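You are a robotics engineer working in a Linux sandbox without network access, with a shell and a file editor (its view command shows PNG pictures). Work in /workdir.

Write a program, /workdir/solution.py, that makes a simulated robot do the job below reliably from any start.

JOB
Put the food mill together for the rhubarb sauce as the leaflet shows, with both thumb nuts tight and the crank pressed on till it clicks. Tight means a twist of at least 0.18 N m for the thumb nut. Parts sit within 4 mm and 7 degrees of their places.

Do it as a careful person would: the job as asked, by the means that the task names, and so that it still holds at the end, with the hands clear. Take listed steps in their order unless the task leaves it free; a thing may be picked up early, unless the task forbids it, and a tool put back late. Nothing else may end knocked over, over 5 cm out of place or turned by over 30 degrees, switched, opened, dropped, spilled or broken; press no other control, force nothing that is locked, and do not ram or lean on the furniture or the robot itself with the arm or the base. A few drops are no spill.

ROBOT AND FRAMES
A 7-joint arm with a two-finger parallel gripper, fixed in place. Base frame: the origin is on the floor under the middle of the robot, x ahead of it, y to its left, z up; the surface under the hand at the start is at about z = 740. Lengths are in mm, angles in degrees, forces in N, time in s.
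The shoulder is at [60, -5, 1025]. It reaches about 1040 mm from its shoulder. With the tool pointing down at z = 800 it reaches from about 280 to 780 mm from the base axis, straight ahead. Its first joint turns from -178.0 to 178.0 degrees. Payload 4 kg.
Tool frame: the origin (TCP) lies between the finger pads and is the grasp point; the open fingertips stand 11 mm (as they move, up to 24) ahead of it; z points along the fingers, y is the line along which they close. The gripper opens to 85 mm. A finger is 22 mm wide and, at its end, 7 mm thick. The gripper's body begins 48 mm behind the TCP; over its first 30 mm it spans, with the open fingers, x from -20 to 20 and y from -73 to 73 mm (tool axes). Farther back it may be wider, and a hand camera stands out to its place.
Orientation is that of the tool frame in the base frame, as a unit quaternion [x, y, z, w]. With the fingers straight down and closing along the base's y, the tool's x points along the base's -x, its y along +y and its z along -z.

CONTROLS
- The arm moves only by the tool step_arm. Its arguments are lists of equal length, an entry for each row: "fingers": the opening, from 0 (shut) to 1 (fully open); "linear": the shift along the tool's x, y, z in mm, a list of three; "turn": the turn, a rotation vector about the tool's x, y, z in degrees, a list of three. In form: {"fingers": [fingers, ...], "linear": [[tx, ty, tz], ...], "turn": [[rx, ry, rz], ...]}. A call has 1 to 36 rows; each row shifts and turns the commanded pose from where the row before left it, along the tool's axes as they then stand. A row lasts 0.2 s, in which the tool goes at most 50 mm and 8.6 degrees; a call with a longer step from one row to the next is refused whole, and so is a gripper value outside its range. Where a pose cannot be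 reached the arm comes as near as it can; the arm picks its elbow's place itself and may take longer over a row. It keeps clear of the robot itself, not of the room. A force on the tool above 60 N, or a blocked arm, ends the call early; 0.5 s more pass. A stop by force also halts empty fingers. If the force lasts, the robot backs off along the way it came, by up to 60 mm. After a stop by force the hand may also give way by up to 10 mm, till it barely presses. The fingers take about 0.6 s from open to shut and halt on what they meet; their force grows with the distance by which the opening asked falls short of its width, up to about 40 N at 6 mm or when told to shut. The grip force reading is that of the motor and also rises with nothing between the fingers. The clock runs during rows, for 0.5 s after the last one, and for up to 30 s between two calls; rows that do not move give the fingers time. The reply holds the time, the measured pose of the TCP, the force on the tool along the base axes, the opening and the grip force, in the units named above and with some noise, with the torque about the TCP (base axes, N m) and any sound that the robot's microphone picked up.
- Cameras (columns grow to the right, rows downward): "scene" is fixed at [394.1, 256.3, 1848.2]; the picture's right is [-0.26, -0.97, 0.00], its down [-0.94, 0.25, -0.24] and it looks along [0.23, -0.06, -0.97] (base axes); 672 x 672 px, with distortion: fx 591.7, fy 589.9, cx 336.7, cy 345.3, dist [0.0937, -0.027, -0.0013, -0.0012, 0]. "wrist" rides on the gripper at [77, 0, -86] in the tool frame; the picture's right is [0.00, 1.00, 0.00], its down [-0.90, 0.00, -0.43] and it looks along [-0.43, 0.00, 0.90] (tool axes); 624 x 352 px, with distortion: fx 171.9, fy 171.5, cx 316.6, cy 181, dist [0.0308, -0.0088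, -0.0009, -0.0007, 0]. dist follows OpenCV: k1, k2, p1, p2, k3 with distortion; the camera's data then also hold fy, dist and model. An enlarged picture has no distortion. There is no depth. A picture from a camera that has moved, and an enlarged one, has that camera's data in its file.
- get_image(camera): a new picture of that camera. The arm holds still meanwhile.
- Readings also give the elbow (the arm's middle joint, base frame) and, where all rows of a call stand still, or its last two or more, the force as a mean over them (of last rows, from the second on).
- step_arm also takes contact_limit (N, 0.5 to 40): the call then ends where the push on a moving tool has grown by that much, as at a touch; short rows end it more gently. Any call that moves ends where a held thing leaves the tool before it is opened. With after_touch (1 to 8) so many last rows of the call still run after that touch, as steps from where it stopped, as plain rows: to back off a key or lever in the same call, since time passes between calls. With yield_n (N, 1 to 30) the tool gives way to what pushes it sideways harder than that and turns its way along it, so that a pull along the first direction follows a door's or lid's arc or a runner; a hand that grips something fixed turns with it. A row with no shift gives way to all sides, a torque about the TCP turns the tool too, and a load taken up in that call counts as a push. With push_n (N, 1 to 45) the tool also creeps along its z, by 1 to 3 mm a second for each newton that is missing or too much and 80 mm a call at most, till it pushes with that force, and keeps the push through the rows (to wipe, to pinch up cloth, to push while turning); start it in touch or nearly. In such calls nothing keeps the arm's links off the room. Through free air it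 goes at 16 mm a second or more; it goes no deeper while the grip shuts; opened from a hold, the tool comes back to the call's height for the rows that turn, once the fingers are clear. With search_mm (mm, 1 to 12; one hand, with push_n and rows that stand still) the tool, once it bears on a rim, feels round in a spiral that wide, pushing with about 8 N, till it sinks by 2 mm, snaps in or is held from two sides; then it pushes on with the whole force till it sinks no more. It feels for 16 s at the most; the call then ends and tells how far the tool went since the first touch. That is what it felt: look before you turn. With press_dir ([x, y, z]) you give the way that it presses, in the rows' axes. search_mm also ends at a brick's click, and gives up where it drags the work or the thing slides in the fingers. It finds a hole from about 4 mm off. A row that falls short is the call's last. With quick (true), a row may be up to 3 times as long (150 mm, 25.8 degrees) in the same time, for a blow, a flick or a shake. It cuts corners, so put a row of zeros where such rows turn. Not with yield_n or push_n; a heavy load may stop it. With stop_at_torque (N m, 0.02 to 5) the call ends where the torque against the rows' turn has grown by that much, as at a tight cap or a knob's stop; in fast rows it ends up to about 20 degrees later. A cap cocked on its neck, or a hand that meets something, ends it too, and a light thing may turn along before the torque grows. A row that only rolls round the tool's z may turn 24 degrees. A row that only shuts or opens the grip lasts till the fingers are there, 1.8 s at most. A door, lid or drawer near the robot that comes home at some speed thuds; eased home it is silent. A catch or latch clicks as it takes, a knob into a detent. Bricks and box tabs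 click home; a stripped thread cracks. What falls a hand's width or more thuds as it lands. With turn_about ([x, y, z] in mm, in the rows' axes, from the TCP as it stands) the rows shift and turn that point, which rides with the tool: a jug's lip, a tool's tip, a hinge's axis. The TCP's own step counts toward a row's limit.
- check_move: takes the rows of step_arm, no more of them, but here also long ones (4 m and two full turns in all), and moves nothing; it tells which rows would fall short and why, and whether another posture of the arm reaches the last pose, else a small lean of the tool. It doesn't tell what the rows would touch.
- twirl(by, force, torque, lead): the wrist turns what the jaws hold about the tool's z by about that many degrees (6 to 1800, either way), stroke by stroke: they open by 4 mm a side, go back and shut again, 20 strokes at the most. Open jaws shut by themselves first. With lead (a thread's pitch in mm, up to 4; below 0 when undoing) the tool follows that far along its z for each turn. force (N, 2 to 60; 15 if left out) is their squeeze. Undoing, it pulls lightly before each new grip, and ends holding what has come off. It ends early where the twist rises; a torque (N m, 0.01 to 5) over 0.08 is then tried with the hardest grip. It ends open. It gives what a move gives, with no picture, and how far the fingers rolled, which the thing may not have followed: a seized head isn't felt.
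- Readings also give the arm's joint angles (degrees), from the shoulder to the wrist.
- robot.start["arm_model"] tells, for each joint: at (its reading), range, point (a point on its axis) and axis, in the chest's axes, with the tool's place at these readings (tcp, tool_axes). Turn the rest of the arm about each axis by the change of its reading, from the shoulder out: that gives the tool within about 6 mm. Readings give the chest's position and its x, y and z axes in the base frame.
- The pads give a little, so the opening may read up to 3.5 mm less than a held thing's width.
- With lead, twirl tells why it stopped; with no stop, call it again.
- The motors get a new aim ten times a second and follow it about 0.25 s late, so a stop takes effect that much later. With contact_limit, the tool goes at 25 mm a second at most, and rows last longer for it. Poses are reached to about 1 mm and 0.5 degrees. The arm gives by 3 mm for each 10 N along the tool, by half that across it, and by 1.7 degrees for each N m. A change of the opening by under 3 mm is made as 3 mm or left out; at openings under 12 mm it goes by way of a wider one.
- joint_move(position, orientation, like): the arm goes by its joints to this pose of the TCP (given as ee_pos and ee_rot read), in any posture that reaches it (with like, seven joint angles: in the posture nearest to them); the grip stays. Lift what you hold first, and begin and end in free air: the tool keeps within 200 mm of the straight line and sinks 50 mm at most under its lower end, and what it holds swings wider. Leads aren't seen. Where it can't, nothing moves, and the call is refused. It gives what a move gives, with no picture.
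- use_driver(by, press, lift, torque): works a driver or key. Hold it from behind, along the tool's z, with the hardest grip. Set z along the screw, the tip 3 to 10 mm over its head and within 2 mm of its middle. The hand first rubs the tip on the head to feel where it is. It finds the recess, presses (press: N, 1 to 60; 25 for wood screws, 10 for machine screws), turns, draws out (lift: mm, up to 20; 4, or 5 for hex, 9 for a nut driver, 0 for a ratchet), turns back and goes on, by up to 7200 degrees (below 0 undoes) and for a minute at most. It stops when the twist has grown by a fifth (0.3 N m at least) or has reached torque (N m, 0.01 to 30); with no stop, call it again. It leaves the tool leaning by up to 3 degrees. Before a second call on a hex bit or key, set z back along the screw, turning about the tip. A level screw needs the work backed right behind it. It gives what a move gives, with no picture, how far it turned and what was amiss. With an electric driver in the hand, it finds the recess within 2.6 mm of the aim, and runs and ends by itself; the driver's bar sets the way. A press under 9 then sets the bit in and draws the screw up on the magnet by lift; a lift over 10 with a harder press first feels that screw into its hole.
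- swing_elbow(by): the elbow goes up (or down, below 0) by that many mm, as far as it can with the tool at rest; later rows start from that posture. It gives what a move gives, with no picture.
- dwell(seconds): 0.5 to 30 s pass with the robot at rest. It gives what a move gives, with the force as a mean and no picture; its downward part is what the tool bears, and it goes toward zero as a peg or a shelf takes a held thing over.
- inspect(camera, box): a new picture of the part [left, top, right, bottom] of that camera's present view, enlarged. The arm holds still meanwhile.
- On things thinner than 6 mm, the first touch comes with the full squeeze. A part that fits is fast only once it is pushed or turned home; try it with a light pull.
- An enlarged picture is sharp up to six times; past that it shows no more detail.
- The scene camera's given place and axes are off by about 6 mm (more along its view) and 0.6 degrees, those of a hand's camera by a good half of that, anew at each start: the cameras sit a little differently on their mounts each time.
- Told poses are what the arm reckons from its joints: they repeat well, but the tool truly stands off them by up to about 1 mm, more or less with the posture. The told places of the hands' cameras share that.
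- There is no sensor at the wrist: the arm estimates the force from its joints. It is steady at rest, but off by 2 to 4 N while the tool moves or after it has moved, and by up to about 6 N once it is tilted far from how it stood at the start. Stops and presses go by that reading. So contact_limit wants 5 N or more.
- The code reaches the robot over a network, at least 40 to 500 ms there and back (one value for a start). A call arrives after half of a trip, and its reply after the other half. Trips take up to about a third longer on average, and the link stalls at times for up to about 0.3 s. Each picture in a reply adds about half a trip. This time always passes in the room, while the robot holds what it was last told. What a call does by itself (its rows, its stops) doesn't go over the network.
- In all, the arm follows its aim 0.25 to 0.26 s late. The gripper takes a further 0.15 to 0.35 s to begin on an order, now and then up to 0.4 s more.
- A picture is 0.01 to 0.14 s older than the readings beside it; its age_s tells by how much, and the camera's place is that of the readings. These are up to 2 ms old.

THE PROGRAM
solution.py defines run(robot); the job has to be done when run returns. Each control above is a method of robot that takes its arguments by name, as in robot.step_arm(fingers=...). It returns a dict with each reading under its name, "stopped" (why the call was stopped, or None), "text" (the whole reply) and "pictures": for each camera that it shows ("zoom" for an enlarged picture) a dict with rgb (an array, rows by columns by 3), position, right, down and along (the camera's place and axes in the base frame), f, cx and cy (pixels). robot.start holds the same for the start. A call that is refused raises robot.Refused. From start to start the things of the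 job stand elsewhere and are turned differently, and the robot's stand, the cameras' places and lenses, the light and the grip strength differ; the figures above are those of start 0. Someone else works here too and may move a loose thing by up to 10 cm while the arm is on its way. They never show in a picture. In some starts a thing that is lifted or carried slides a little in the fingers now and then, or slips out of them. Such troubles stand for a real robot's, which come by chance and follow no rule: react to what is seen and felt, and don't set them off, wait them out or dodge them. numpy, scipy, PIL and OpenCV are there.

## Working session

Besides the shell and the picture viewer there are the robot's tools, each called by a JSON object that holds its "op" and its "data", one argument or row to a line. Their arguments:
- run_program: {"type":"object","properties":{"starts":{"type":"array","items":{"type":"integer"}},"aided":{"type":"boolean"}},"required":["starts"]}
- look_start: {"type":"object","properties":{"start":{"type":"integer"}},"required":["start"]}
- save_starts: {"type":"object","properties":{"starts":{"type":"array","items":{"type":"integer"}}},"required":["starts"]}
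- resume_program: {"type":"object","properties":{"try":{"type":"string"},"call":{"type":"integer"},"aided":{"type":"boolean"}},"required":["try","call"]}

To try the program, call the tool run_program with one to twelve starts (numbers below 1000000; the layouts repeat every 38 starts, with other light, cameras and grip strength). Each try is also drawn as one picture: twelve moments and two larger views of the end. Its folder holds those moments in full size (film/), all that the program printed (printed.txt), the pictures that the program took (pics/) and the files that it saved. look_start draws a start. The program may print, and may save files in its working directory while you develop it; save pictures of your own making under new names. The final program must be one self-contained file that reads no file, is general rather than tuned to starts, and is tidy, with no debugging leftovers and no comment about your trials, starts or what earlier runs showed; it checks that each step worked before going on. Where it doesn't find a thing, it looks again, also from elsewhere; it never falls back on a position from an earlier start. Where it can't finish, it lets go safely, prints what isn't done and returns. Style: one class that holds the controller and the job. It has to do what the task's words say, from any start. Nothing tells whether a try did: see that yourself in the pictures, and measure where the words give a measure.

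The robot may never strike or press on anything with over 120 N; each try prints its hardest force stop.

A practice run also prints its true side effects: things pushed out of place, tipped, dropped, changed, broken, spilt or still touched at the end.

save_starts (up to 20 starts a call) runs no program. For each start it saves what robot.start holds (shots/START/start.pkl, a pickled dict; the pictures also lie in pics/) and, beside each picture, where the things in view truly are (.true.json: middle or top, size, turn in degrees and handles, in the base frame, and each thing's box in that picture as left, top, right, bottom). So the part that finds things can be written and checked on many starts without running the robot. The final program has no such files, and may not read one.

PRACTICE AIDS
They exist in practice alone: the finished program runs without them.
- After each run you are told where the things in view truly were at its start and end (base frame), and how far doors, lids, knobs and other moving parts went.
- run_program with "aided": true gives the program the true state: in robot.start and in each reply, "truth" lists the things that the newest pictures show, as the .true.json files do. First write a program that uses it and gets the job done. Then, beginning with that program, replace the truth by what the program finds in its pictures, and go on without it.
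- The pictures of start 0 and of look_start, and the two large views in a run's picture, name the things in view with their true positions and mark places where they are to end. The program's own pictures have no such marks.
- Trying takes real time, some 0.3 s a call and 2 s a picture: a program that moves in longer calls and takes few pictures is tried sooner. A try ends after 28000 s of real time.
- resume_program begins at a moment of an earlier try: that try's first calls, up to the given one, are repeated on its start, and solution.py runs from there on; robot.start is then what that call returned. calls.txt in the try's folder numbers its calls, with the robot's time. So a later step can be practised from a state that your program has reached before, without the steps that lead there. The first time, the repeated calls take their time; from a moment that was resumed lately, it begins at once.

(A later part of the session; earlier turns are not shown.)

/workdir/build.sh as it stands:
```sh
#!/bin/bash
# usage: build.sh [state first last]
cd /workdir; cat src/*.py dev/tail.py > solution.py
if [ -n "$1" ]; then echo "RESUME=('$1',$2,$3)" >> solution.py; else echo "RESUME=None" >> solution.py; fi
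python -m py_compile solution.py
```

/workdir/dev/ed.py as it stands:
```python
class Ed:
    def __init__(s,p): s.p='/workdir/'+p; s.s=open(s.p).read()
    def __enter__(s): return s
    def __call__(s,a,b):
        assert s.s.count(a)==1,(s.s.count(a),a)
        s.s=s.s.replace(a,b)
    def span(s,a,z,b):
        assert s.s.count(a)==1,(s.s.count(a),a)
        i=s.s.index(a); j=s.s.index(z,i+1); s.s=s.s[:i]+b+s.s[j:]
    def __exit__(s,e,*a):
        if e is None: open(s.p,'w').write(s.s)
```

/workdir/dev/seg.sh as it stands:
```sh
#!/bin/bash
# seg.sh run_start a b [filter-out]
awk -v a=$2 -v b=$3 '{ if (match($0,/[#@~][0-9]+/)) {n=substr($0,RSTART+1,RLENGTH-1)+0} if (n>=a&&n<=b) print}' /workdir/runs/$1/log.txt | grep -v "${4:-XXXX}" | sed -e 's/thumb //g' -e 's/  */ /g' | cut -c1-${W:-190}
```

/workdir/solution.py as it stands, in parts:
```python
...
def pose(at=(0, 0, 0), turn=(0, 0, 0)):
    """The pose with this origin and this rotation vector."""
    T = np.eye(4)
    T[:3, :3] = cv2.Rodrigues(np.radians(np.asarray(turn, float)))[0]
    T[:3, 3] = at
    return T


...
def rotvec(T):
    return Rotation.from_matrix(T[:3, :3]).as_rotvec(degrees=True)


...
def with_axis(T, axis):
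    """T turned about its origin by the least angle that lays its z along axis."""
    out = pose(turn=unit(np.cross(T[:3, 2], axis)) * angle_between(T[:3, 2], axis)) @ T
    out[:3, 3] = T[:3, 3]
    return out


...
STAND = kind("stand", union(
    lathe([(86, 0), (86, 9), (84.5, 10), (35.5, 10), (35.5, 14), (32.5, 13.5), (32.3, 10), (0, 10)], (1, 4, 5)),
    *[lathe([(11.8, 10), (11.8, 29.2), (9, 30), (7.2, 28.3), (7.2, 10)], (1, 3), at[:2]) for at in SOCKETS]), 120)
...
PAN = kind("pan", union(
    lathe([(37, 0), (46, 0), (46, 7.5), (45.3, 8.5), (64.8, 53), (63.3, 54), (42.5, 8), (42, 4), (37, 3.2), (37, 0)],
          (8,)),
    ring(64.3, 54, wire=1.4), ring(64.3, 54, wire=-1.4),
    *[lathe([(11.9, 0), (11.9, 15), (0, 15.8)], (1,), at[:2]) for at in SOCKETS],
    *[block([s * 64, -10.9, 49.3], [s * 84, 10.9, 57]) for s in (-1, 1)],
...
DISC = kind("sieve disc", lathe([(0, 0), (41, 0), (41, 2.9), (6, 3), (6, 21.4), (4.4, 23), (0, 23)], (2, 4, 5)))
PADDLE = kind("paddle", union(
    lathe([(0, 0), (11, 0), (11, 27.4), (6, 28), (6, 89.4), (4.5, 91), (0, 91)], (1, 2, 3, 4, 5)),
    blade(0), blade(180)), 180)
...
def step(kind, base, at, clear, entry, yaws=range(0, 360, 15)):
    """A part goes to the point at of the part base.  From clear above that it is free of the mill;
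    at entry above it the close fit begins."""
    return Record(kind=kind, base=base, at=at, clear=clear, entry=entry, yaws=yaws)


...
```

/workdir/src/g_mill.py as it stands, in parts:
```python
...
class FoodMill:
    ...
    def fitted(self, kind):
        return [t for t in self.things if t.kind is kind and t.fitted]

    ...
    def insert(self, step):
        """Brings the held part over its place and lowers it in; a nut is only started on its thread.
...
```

```bash
cd /workdir && cat src/a_head.py src/c_parts.py; cat dev/tail.py; cat dev/s.sh
```

```text
"""Puts the food mill together.  Lengths are in mm, angles in degrees, poses are 4 x 4 matrices."""
import functools
import itertools
from types import SimpleNamespace as Record

import cv2
import numpy as np
from numpy.lib.stride_tricks import sliding_window_view
from scipy.optimize import least_squares
from scipy.spatial import cKDTree
from scipy.spatial.transform import Rotation

X, Y, Z = np.eye(3)
TABLE, BOARD = 740.0, 748.0


# ---------------------------------------------------------------- poses

def unit(v):
    return v / np.maximum(np.linalg.norm(v, axis=-1, keepdims=True), 1e-12)


def norm(v):
    return float(np.linalg.norm(v))


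def pose(at=(0, 0, 0), turn=(0, 0, 0)):
    """The pose with this origin and this rotation vector."""
    T = np.eye(4)
    T[:3, :3] = cv2.Rodrigues(np.radians(np.asarray(turn, float)))[0]
    T[:3, 3] = at
    return T


def spin(angle, axis=Z):
    return pose(turn=angle * axis)


def frame(at, y, z):
    """The pose with this z axis whose y axis is nearest to y."""
    z = unit(np.asarray(z, float))
    x = unit(np.cross(y, z))
    T = pose(at)
    T[:3, :3] = np.c_[x, np.cross(z, x), z]
    return T


def inv(T):
    out = np.eye(4)
    out[:3, :3] = T[:3, :3].T
    out[:3, 3] = -T[:3, 3] @ T[:3, :3]
    return out


def apply(T, points):
    return np.asarray(points, float) @ T[:3, :3].T + T[:3, 3]


def shifted(T, by):
    out = T.copy()
    out[:3, 3] += by
    return out


def rotvec(T):
    return Rotation.from_matrix(T[:3, :3]).as_rotvec(degrees=True)


def angle_between(a, b):
    return float(np.degrees(np.arccos(np.clip(unit(a) @ unit(b), -1, 1))))


def tilt_of(T):
    return angle_between(T[:3, 2], Z)


def bearing(v):
    return float(np.degrees(np.arctan2(v[1], v[0])))


def heading(angle):
    a = np.radians(angle)
    return np.stack([np.cos(a), np.sin(a), 0 * a], -1)


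def wrap(angle, period=360):
    return (angle + period / 2) % period - period / 2


def with_axis(T, axis):
    """T turned about its origin by the least angle that lays its z along axis."""
    out = pose(turn=unit(np.cross(T[:3, 2], axis)) * angle_between(T[:3, 2], axis)) @ T
    out[:3, 3] = T[:3, 3]
    return out


def levelled(T, z):
    """T stood upright at the height z."""
    return pose([*T[:2, 3], z], bearing(T[:3, 0]) * Z)


def between(A, B, s):
    T = A @ pose(turn=s * rotvec(inv(A) @ B))
    T[:3, 3] = A[:3, 3] + s * (B[:3, 3] - A[:3, 3])
    return T


# ---------------------------------------------------------------- the arm

SHOULDER = np.array([60.0, 0.0, 1025.0])
UPPER_ARM, FOREARM, HAND_LENGTH = 420.8, 314.4, 309.5
FULL_REACH = 729.0


def tool_at(q):
    """The tool's pose at these joint angles, for an arm without sideways offsets."""
    return (pose(SHOULDER, q[0] * Z) @ spin(q[1], Y) @ pose(UPPER_ARM * Z, -q[2] * Z) @ spin(q[3], Y)
            @ pose(FOREARM * Z, -q[4] * Z) @ spin(q[5], Y) @ pose(HAND_LENGTH * Z, (180 - q[6]) * Z))


def wrist_of(T):
    return T[:3, 3] - HAND_LENGTH * T[:3, 2]


def posture(T):
    """Joint angles with the elbow up that reach T well inside the joints' ranges, or None."""
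    span = wrist_of(T) - SHOULDER
    d = norm(span)
    if not 275 < d < FULL_REACH or norm(span[:2]) < 190:
        return None
    u = span / d
    side = unit(np.cross(Z, u))
    along = (UPPER_ARM ** 2 - FOREARM ** 2 + d * d) / (2 * d)
    for swivel in np.radians([0, 22, -22]):
        out = np.cos(swivel) * np.cross(u, side) + np.sin(swivel) * side
        upper = along * u + np.sqrt(UPPER_ARM ** 2 - along ** 2) * out
        sign = 1 if upper[:2] @ u[:2] > 0 else -1
        q1, q2 = bearing(sign * upper), sign * angle_between(upper, Z)
        A = spin(q1) @ spin(q2, Y)
        fore = (span - upper) @ A[:3, :3]
        q3, q4 = -bearing(fore), angle_between(fore, Z)
        A = inv(A @ spin(-q3) @ spin(q4, Y)) @ T
        q5, q6 = -bearing(A[:3, 2]), tilt_of(A)
        q7 = wrap(180 - bearing((inv(spin(-q5) @ spin(q6, Y)) @ A)[:3, 0]))
        if abs(q5) < 140 and 16 < q6 < 112 and abs(q7) < 165:
            return np.array([q1, q2, q3, q4, q5, q6, q7])
    return None


# ---------------------------------------------------------------- the hand and the parts

SOCKETS = 70 * heading(np.array([90, 210, 330]))
STUDS = 74 * heading(np.array([0, 180]))
HOLDERS = np.array([[x, -100, 8] for x in (-110, -60, -10)])
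SIEVE_HOLES = np.concatenate([r * heading(np.linspace(0, 360, int(np.pi * r / 2), endpoint=False)) + 3 * Z
                              for r in range(13, 38, 4)])


def fingertip(opening):
    """How far the fingertips stand ahead of the TCP."""
    return np.sqrt(57.15 ** 2 - (opening / 2 - 5.4) ** 2) - 32.9


@functools.cache
def hand(opening):
    """The gripper, without the box of its camera, in the tool's frame."""
    def link(a, b, width, thickness, side):
        a, b = np.array([0, side * a[0], a[1]]), np.array([0, side * b[0], b[1]])
        return block([-width, -thickness, -4], [width, thickness, norm(b - a) + 5], frame(a, Y, b - a), False, 60)

    tip, y = fingertip(opening), opening / 2
    knuckle = (56 + 0.16 * y, -66 - 0.55 * y)
    pieces = [block([-11, s * y, tip - 38], [11, s * (y + 7), tip], edges=False, grain=60) for s in (-1, 1)]
    for s in (-1, 1):
        pieces += [link((y + 5, tip - 12), (y + 9, tip - 38), 8, 5, s),
                   link((y + 8, tip - 44), (y + 25, tip - 51), 14, 6.5, s),
                   link((12.7, -77), (y + 7.5, tip - 46), 19, 6, s),
                   link(knuckle, (y + 25, tip - 51), 14, 6.5, s), link((30, -84), knuckle, 10, 8, s)]
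    body = [([-20, -30, -80], [20, 30, -48]), ([-42, -44, -300], [42, 44, -70]),
            ([-60, -22, -132], [-38, 22, -85]), ([40, -47, -165], [85, 47, -133])]
    return union(*pieces, *[block(*corners, edges=False, grain=60) for corners in body])


PADS = pose(14 * Z)
CAMERA_BOX = block([40, -26, -122], [100, 26, -74], edges=False, grain=60)
WIDE_BERTH = lathe([(45, TABLE), (45, TABLE + 100), (0, TABLE + 100)], grain=10).cloud


def board(*extras):
    edges = [line([-140, s * 135, 8], [140, s * 135, 8]) for s in (-1, 1)]
    edges += [line([s * 155, -120, 8], [s * 155, 120, 8]) for s in (-1, 1)]
    return union(block([-155, -135, 4], [155, 135, 8], edges=False, grain=4.5), *edges, *extras)


def leaflet():
    face = pose(8 * Z, 30 * Y)
    rules = [[[0, y, 0], [0, y, 266]] for y in (-209, -202, -101, 0, 101, 202, 209)]
    rules += [[[0, -202, z], [0, 202, z]] for z in (0, 92.5, 180, 266, 297)]
    return union(block([1, -210, 0], [4, 210, 297], face, False, 9), *[line(*apply(face, ends)) for ends in rules])


def blade(start):
    angles, rise = start + np.linspace(0, 100, 9), np.linspace(3.7, 19.8, 9)[:, None] * Z
    outer, inner = 38 * heading(angles) + rise, 11 * heading(angles) + rise
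    pieces = [line(p, q) for p, q in zip([inner[0], *outer], [*outer, inner[-1]])]
    for p, q in zip(outer, outer[1:]):
        T = frame((p + q) / 2, q - p, np.cross((p + q) * [1, 1, 0], q - p))
        pieces.append(block([-27, -3, -2.8], [-0.5, 3, -1.5], T, edges=False))
    return union(*pieces)


def dot(size):
    return cv2.getStructuringElement(cv2.MORPH_ELLIPSE, (size, size))


def log_colours(rgb):
    return np.moveaxis(np.log(cv2.GaussianBlur(rgb, (0, 0), 0.8).astype(np.float32) + 6), 2, 0)


def goldness(rgb, gaps=15):
    """Brass against wood and board, with the gaps between a spring's coils closed."""
    r, g, b = log_colours(rgb)
    gold = np.clip(np.minimum(g - b - 0.15, 2.3 * g - 1.3 * r - b), 0.25, 0.6) - 0.25
    return 3 * cv2.morphologyEx(gold, cv2.MORPH_CLOSE, dot(gaps))


def kind(name, shape, period=0, tint=None, blur=0.7, proof=0.58):
    """period is the turn about z after which the part looks the same, 0 for a round one; proof is the share
    of its contour that has to lie within blur of an edge for the part to count as seen."""
    middle = (shape.cloud.min(0) + shape.cloud.max(0)) / 2 * (1 if name == "crank" else Z)
    return Record(name=name, shape=shape, period=period, tint=tint, blur=blur, proof=proof, middle=middle,
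                  radius=np.linalg.norm(shape.cloud - middle, axis=1).max())


STAND = kind("stand", union(
    lathe([(86, 0), (86, 9), (84.5, 10), (35.5, 10), (35.5, 14), (32.5, 13.5), (32.3, 10), (0, 10)], (1, 4, 5)),
    *[lathe([(11.8, 10), (11.8, 29.2), (9, 30), (7.2, 28.3), (7.2, 10)], (1, 3), at[:2]) for at in SOCKETS]), 120)
BOWL = kind("bowl", lathe([(0, 0), (29, 0), (29, 6.5), (46.3, 19), (52, 44.8), (50, 46), (48.1, 45), (42.8, 20),
                           (25, 4.6), (0, 4.6)], (1, 4, 6)))
LEG = kind("leg", lathe([(0, 0), (5.2, 0), (7, 1.8), (7, 83.2), (5.2, 85), (0, 85)], (1, 2, 3, 4)))
PAN = kind("pan", union(
    lathe([(37, 0), (46, 0), (46, 7.5), (45.3, 8.5), (64.8, 53), (63.3, 54), (42.5, 8), (42, 4), (37, 3.2), (37, 0)],
          (8,)),
    ring(64.3, 54, wire=1.4), ring(64.3, 54, wire=-1.4),
    *[lathe([(11.9, 0), (11.9, 15), (0, 15.8)], (1,), at[:2]) for at in SOCKETS],
    *[block([s * 64, -10.9, 49.3], [s * 84, 10.9, 57]) for s in (-1, 1)],
    *[lathe([(3, 57), (3, 70.8), (1.8, 72), (0, 72)], (2,), at[:2]) for at in STUDS]), 360)
DISC = kind("sieve disc", lathe([(0, 0), (41, 0), (41, 2.9), (6, 3), (6, 21.4), (4.4, 23), (0, 23)], (2, 4, 5)))
PADDLE = kind("paddle", union(
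    lathe([(0, 0), (11, 0), (11, 27.4), (6, 28), (6, 89.4), (4.5, 91), (0, 91)], (1, 2, 3, 4, 5)),
    blade(0), blade(180)), 180)
SPRING = kind("spring", union(lathe([(0, 0.6), (9, 0.6), (9, 21.4), (0, 21.4)]),
                              *[ring(7.8, z, wire=w) for z in (1.4, 20.6) for w in (-1.3, 1.3)]),
              tint=goldness, blur=1, proof=0.46)
BRIDGE = kind("bridge", union(block([-84, -11, 0], [84, 11, 6.8]),
                              ring(6.7, 6.8), *[ring(3.55, 6.8, at[:2]) for at in STUDS]), 180)
NUT = kind("thumb nut", lathe([(3.3, 15), (3.3, 0), (7.5, 0), (7.5, 5), (12.6, 5.3), (12.6, 14.5), (3.3, 15)],
                              (0, 1, 2, 4, 5)), blur=0.9, proof=0.7)
CRANK = kind("crank", union(
    lathe([(6.2, 12), (6.2, 1.5), (7.7, 0), (10.9, 0.3), (10.9, 17), (10, 18), (0, 18)], (1, 3, 4)),
    block([9, -6, 0], [51.6, 6, 4.5]),
    lathe([(5.8, 4.5), (7.6, 11.5), (10.8, 19.4), (10.7, 27.8), (9.4, 31.1), (5, 33), (0, 33)], (0, 4), (44, 0))), 360)
PARTS_BOARD = kind("parts board", board(
    *[lathe([(6, 8), (6, 19), (0, 20)], (1,), at) for at in ((-85, 70), (-105, -15))],
    *[block([100, y - 4, 8], [140, y + 4, 16], edges=False) for y in (-50, 50)]), 360, blur=1.5)
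PAN_BOARD = kind("pan board", board(
    *[lathe([(11.6, 8), (11.6, 22), (8, 22)], (1,), at[:2]) for at in HOLDERS]), 360, blur=1.5)
LEAFLET = kind("leaflet", leaflet(), 360, blur=2.5)

INVENTORY = [(PAN, 1), (BOWL, 1), (DISC, 1), (BRIDGE, 1), (PADDLE, 1), (LEG, 3), (CRANK, 1), (SPRING, 1), (NUT, 2)]


def step(kind, base, at, clear, entry, yaws=range(0, 360, 15)):
    """A part goes to the point at of the part base.  From clear above that it is free of the mill;
    at entry above it the close fit begins."""
    return Record(kind=kind, base=base, at=at, clear=clear, entry=entry, yaws=yaws)


STEPS = [step(BOWL, STAND, 12 * Z, 12, 3),
         *[step(LEG, STAND, at + 12 * Z, 18, 18) for at in SOCKETS],
         step(PAN, STAND, 85 * Z, 12, 12, (0, 120, 240)),
         step(DISC, PAN, 4 * Z, 50, 6),
         step(PADDLE, DISC, 3 * Z, 48, 20, (0, 180)),
         step(SPRING, PADDLE, 28 * Z, 63, 63),
         step(BRIDGE, PAN, 57 * Z, 41, 41, (0, 180)),
         *[step(NUT, PAN, at + 71 * Z, 4, 1) for at in STUDS],
         step(CRANK, PADDLE, 80 * Z, 11, 11, (0, 180))]
THREAD_PITCH, THREAD_TURNS = 1.0, 6
ACROSS_FLATS = 24.25  # the widest opening at which a thumb nut sits firm in the fingers
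ASKEW = 18  # a thumb nut that is tilted more is stood up before it is fitted
SHORT_STROKE = 45  # strokes up to this angle are made with the hardest grip
SEATED, TIGHT = 0.1, 0.3  # N m; the job asks for 0.18


# ======== dev harness
import pickle,time,os,sys
np.set_printoptions(suppress=True,precision=2,linewidth=200)
KINDS={k.name:k for k in (STAND,BOWL,LEG,PAN,DISC,PADDLE,SPRING,BRIDGE,NUT,CRANK,PARTS_BOARD,PAN_BOARD,LEAFLET)}
T0=time.time(); EXTRA=True
say=print
LOG=open('log.txt','w',buffering=1)
def print(*a):
    say(*a,file=LOG)
    if str(a[0]).startswith(('Setback','Not done','The food')): say(SPY[0].n,str(a[0])[:90])
def P6(T): return np.r_[T[:3,3],rotvec(T)]
SPY=[]
class Spy:
    def __init__(s,r): s.r=r; s.n=0; s.start=r.start; s.Refused=r.Refused; s.truth=[]; s.known=[]; s.see(r.start); SPY.append(s)
    def see(s,o):
        if not o.get('truth'): return
        s.truth=o['truth']
        for t in s.truth:
            if all(k['name']!=t['name'] or norm(np.subtract(k['centre'],t['centre']))>6 for k in s.known):
                if s.n and norm(np.subtract(t['centre'],s.pos))>75: print(f'  ~{s.n} truth new',t['name'],t['centre'],t['yaw'],t['tilt'])
                s.known.append(t)
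    def __getattr__(s,name):
        def f(**k):
            fr=sys._getframe(1)
            while fr.f_code.co_name in('follow','glide'): fr=fr.f_back
            try: o=getattr(s.r,name)(**k)
            except s.Refused as e: print('  #REFUSED',name,e,np.round(k.get('like',0))); raise
            s.n+=1; s.pos=o.get('ee_pos',vars(s).get('pos',[0,0,0]))
            if name=='inspect': s.see(o)
            elif 'ft_torque' in o: s.tq=vars(s).get('tq',[])[-20:]+[(name[0],o['ft_torque'][2],o['ee_rot'])]
            if name not in('inspect','dwell','get_image','check_move') or 'heard' in o['text']:
                ex=[l[:70] for l in o['text'].split('\n') if not l.startswith(('clock','ee_','contact_f','ft_t','width','gripper_f','joint','elbow','chest','mean f'))]
                print(f"  #{s.n} {fr.f_code.co_name} t{o.get('clock',0):.0f} p{o.get('ee_pos')} F{o.get('contact_force')} w{o.get('width')} g{o.get('gripper_force')} q{[round(a) for a in o.get('joint angles',[])]}".replace(', ',','),*[f'{a[:4]}={b}' for a,b in k.items() if not isinstance(b,list)],*ex)
            return o
        return f
_fit=fit
FITS=[]
def fit(kind,T,views,*a,**k):
    r=_fit(kind,T,views,*a,**k)
    if sys._getframe(1).f_code.co_name!='recognise': FITS.append((kind,T,views,r)); del FITS[:-30]
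    return r
def draw(v,kind,T):
    im=v.rgb[:,:,::-1].copy(); _,px,_=outline_in(v,kind.shape,T,v.others)
    for u in px: cv2.circle(im,(int(u[0]*8),int(u[1]*8)),5,(0,255,0),-1,cv2.LINE_AA,3)
    return im
def packed(v): return Record(**vars(v)|dict(fields={},rgb=cv2.imencode('.png',v.rgb)[1],others=[(solid(o.cones,o.boxes),P) for o,P in v.others]))
_calibrate=calibrate
def calibrate(views,T):
    pickle.dump(([(packed(v),P) for v,P in views],T),open(f'v/{SPY[0].n:04d}_cal.pkl','wb'))
    r=_calibrate(views,T); print('@ cal',r and {k:P6(v) for k,v in r.items()}); return r
_went=went_along
def went_along(a,b,p):
    r=_went(a,b,p); n=SPY[0].n; pickle.dump((packed(a),packed(b),p,SPY[0].truth),open(f'v/{n:04d}_tug.pkl','wb'))
    print(f'@{n} tug {r:.2f}',(b.T-a.T)[:3,3].round(1),[(t['name'][-4:],t['centre'],t['tilt']) for t in SPY[0].truth if 'bridge' in t['name'] or 'nut' in t['name'] and norm(p.mean(0)-t['centre'])<60]); return r
class Dev(FoodMill):
    def __init__(s,robot,state=None):
        os.makedirs('v',exist_ok=True)
        if state: s.robot=Spy(robot); s.reply=robot.start; s.load_state('/workdir/runs/'+state)
        else: super().__init__(Spy(robot))
    def true(s,kind,T):
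        tr=[t for t in s.robot.truth if t['name'].endswith(kind.name)]
        if not tr: return ''
        c=apply(T,kind.middle+(9*Y if kind is PAN else 0)); t=min(tr,key=lambda t:norm(c-t['centre']))
        return f" err {(c-t['centre']).round(1)} ttilt {t['tilt']} tyaw {t['yaw']:.0f}"
    def report(s,tag,last=False):
        if not FITS: return
        kind,T0_,views,(T,share)=FITS[-1] if last else max(FITS,key=lambda f:f[3][1])
        print(f'@{s.robot.n} {tag} {kind.name} share {share:.2f} at',apply(T,kind.middle).round(1),f'tilt {tilt_of(T):.1f} yaw {bearing(T[:3,0]):.1f} moved',np.round(mismatch(kind,T,FITS[0][1]),1),s.true(kind,T))
        for i,v in enumerate(views[:2]): cv2.imwrite(f'v/{s.robot.n:04d}_{tag}_{kind.name.split()[-1]}{i}.jpg',draw(v,kind,T))
        pickle.dump((kind.name,FITS[0][1],T,s.tool,[packed(v) for v in views],s.robot.truth),open(f'v/{s.robot.n:04d}_{tag}.pkl','wb'))
    def save(s,tag):
        d={k:v for k,v in vars(s).items() if k not in('robot','things','held')}
        d['things']=[Record(**vars(t)|dict(kind=t.kind.name,views=[],step=[i for i,x in enumerate(STEPS) if x is getattr(t,'step',0)])) for t in s.things]; d['held']=[i for i,t in enumerate(s.things) if t is s.held]; d['refuted']=[]
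        pickle.dump(d,open(f'state_{s.robot.n}.pkl','wb')); print(f'== {tag} call {s.robot.n} rt {time.time()-T0:.0f} cpu {time.process_time():.0f}')
    def load_state(s,f):
        d=pickle.load(open(f,'rb')); vars(s).update(d); s.shunned=[]; s.robot.n=int(f.split('_')[-1][:-4]); s.robot.pos=s.reply['ee_pos']
        for t in s.things: t.kind=KINDS[t.kind]; t.step=STEPS[t.step[0]] if t.step else None
        s.held=s.things[d['held'][0]] if d['held'] else None
    def do_step(s,step):
        s.save('begin %d %s'%([x is step for x in STEPS].index(True),step.kind.name)); super().do_step(step)
    def tiles(s,camera):
        t=list(super().tiles(camera)); pickle.dump([packed(v) for v in t],open(f'v/{s.robot.n:04d}_tiles.pkl','wb')); return t
    def survey(s,*a):
        super().survey(*a); FITS.clear()
        print(f'@{s.robot.n} survey',*[f"{t.kind.name.split()[-1]} {t.merit:.2f} {apply(t.T,t.kind.middle)[:2].round().astype(int)} t{tilt_of(t.T):.0f};" for t in s.things if not t.fitted or t.kind is STAND])
    def rise(s):
        if sys._getframe(1).f_code.co_name=='take': s.report('pre',True); FITS.clear()
        super().rise()
    def stroke(s,nut,start,angle):
        s.robot.tq=[]
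        r=super().stroke(nut,start,angle); tr=''; raw=' '.join(f"{t:.2f}" for n,t,q in s.robot.tq[-4:])
        if r>.1 and s.robot.truth:
            s.robot.inspect(camera='wrist',box=[200,100,420,300]); tr=[(t['centre'],t['yaw']) for t in s.robot.truth if 'bridge' in t['name'] or 'nut' in t['name'] and norm(nut.T[:3,3]-t['centre'])<30]
        print(f'@{s.robot.n} stroke {angle:.0f} total {nut.turned:.0f} took {r:.2f} lean {180-tilt_of(start):.0f}',tr,raw); return r
def _wrap(name,last):
    def f(s,*a,**k):
        FITS.clear()
        try: return getattr(FoodMill,name)(s,*a,**k)
        finally:
            s.report(name.split('_')[-1],last); FITS.clear()
            if name=='see_hold' and s.held: print('   in hand vs plan',P6(pose(-14*Z)@s.in_hand@s.held.grip.G@pose(14*Z)),'pitch',s.held.grip.pitch,'bite',s.held.grip.bite,f'lean {180-tilt_of(s.tool):.0f}')
    setattr(Dev,name,f)
for _n,_l in (('measure',0),('see_hold',0),('check_mill',0),('take',1)): _wrap(_n,_l)
def run(robot):
    if not RESUME: return Dev(robot).assemble()
    m=Dev(robot,RESUME[0])
    for st in STEPS[RESUME[1]:RESUME[2]]:
        if not m.persist(m.do_step,st): break
#!/bin/bash
W=200 /workdir/dev/seg.sh $1 $2 $3 "swing${4:+\\|$4}" | sed -e 's/q\[[^]]*\]//' -e 's/ t[0-9]* p/ p/' -e 's/ g[0-9.]* */ /' -e 's/moved \[[^]]*\] //' -e 's/share //' -e 's/stopped in row \([0-9]*\): the force.*/STOP\1/' -e 's/in hand vs plan/ih/' | cut -c1-${W:-130}
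```

```bash
cd /workdir && for r in runs/049_* runs/050_*; do echo -n "$r: "; grep -a "measure paddle" $r/log.txt | tail -1 | sed -e 's/.*tilt \([0-9.]*\) yaw \([-0-9.]*\).*err/yaw \2 err/' | tr '\n' ' '; grep -a "measure crank" $r/log.txt | tail -1 | sed -e 's/.*tilt \([0-9.]*\) yaw \([-0-9.]*\).*err/| crank yaw \2 err/'; done; ls runs/050_start193; tail -30 runs/050_start193/printed.txt
```

```text
runs/049_start163: yaw 43.9 err [-0.3 -0.   0. ] ttilt 0 tyaw 44 | crank yaw -148.3 err [ 0.8 -0.7 -0.6] ttilt 1 tyaw -150
runs/049_start164: yaw -101.7 err [ 0.2  0.8 -1. ] ttilt 0 tyaw -102 | crank yaw 72.1 err [ 0.3  0.6 -0.6] ttilt 0 tyaw 72
runs/049_start165: yaw -48.6 err [0.4 0.3 0.6] ttilt 0 tyaw -49 | crank yaw 131.4 err [ 0.3 -0.3  0.6] ttilt 0 tyaw 130
runs/049_start166: yaw -66.9 err [-0.5 -0.7  0.6] ttilt 0 tyaw 113 | crank yaw -64.8 err [ 0.3 -0.1  1.1] ttilt 0 tyaw -65
runs/049_start167: yaw 64.5 err [-0.6 -0.5 -0.5] ttilt 0 tyaw 64 | crank yaw 64.8 err [-0.  -0.5  0.1] ttilt 0 tyaw 65
runs/049_start168: yaw 98.2 err [ 0.3 -0.1  0.5] ttilt 0 tyaw -82 | crank yaw 99.4 err [ 0.  -0.2  0.9] ttilt 0 tyaw 99
runs/049_start169: yaw -142.3 err [ 0.2 -0.2 -0.2] ttilt 0 tyaw 38 | crank yaw 38.1 err [0.4 0.3 0.4] ttilt 0 tyaw 38
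runs/049_start170: yaw 32.8 err [-0.3  0.1  0. ] ttilt 0 tyaw -147 | crank yaw 33.3 err [-0.1  0.   0.2] ttilt 0 tyaw 33
runs/049_start171: yaw 12.0 err [-0.4  0.2 -0.5] ttilt 0 tyaw -168 | crank yaw 11.8 err [-0.7  0.8  0.2] ttilt 0 tyaw 12
runs/049_start172: yaw -142.7 err [ 0.3 -0.9  0.3] ttilt 0 tyaw 37 | crank yaw 38.5 err [-0.  -0.3  0.2] ttilt 0 tyaw 39
runs/049_start173: yaw 56.6 err [-0.4 -0.1 -0.6] ttilt 0 tyaw -123 | crank yaw 53.8 err [-0.8  0.5  0.1] ttilt 0 tyaw 54
runs/049_start174: yaw -163.9 err [-0.7  0.5  0.8] ttilt 0 tyaw 16 | crank yaw 13.5 err [-0.4  1.1  0.3] ttilt 0 tyaw 14
runs/050_start175: yaw -82.5 err [-0.3 -0.2  0.8] ttilt 0 tyaw 97 | crank yaw -82.7 err [-0.2 -0.7  0.7] ttilt 0 tyaw -83
runs/050_start176: yaw -7.1 err [-0.3 -1.1  0.6] ttilt 0 tyaw -7 | crank yaw -8.2 err [ 0.  -1.5  0.1] ttilt 0 tyaw -7
runs/050_start177: yaw -84.2 err [ 1.  -0.5  0.1] ttilt 0 tyaw 96 | crank yaw -85.8 err [0.  0.6 0.3] ttilt 0 tyaw -86
runs/050_start178: yaw 43.9 err [ 0.5 -1.1  0.9] ttilt 0 tyaw -136 | crank yaw 44.8 err [ 0.1 -0.3  0.3] ttilt 0 tyaw 45
runs/050_start179: yaw -4.0 err [ 0.5  0.5 -0.2] ttilt 0 tyaw 176 | crank yaw 1.1 err [0.2 0.1 0.1] ttilt 0 tyaw 1
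runs/050_start190: yaw 25.3 err [ 0.3 -0.5  0.5] ttilt 0 tyaw 25 | crank yaw 28.3 err [ 0.1 -0.2 -0.3] ttilt 0 tyaw 29
runs/050_start191: yaw 91.7 err [-0.  -1.   0.4] ttilt 0 tyaw 92 | crank yaw 93.7 err [-0.1 -0.9  0.4] ttilt 0 tyaw 93
runs/050_start192: yaw -165.4 err [0.  1.  0.8] ttilt 0 tyaw 15 | crank yaw 16.3 err [-0.   1.2  0.7] ttilt 0 tyaw 16
runs/050_start193: yaw 13.8 err [-1.   0.1 -0.6] ttilt 0 tyaw -166 | crank yaw 2.1 err [-0.6  0.1 -0.6] ttilt 0 tyaw 2
runs/050_start194: yaw 57.0 err [-1.4 -0.2  0.6] ttilt 0 tyaw 57 | crank yaw 58.1 err [-0.8  0.   0.9] ttilt 0 tyaw 58
runs/050_start195: yaw 52.3 err [ 0.3 -0.1  0.9] ttilt 0 tyaw 52 | crank yaw 51.3 err [0.4 0.1 0.6] ttilt 0 tyaw 51
runs/050_start196: yaw -161.1 err [-0.2  0.2  0.9] ttilt 0 tyaw -161 | crank yaw 23.5 err [-0.   0.4  0.5] ttilt 0 tyaw 24
calls.txt
film
film.png
log.txt
pics
printed.txt
solution.py
state_115.pkl
state_155.pkl
state_195.pkl
state_237.pkl
state_277.pkl
state_319.pkl
state_360.pkl
state_401.pkl
state_443.pkl
state_504.pkl
state_685.pkl
state_711.pkl
state_73.pkl
state_896.pkl
v
487 Setback: the thumb nut did not go in
703 Setback: the thumb nut is no longer where it was
994 The food mill is put together.
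```

```bash
cd /workdir && cat src/*.py > bak/v050.py && python - <<'E'
import sys
sys.path.insert(0,'/workdir/dev')
from ed import Ed
with Ed('src/g_mill.py') as e:
    e('''        if step.base is not STAND:
            base = pose(base[:3, 3], rotvec(self.fitted(PAN)[0].T))
''','''        if step.base is DISC:
            base = pose(base[:3, 3], rotvec(self.fitted(PAN)[0].T))
        elif step.base is PADDLE:
            base = with_axis(base, self.fitted(PAN)[0].T[:3, 2])
''')
E
./build.sh && tail -3 solution.py
```

```text
    for st in STEPS[RESUME[1]:RESUME[2]]:
        if not m.persist(m.do_step,st): break
RESUME=None
```

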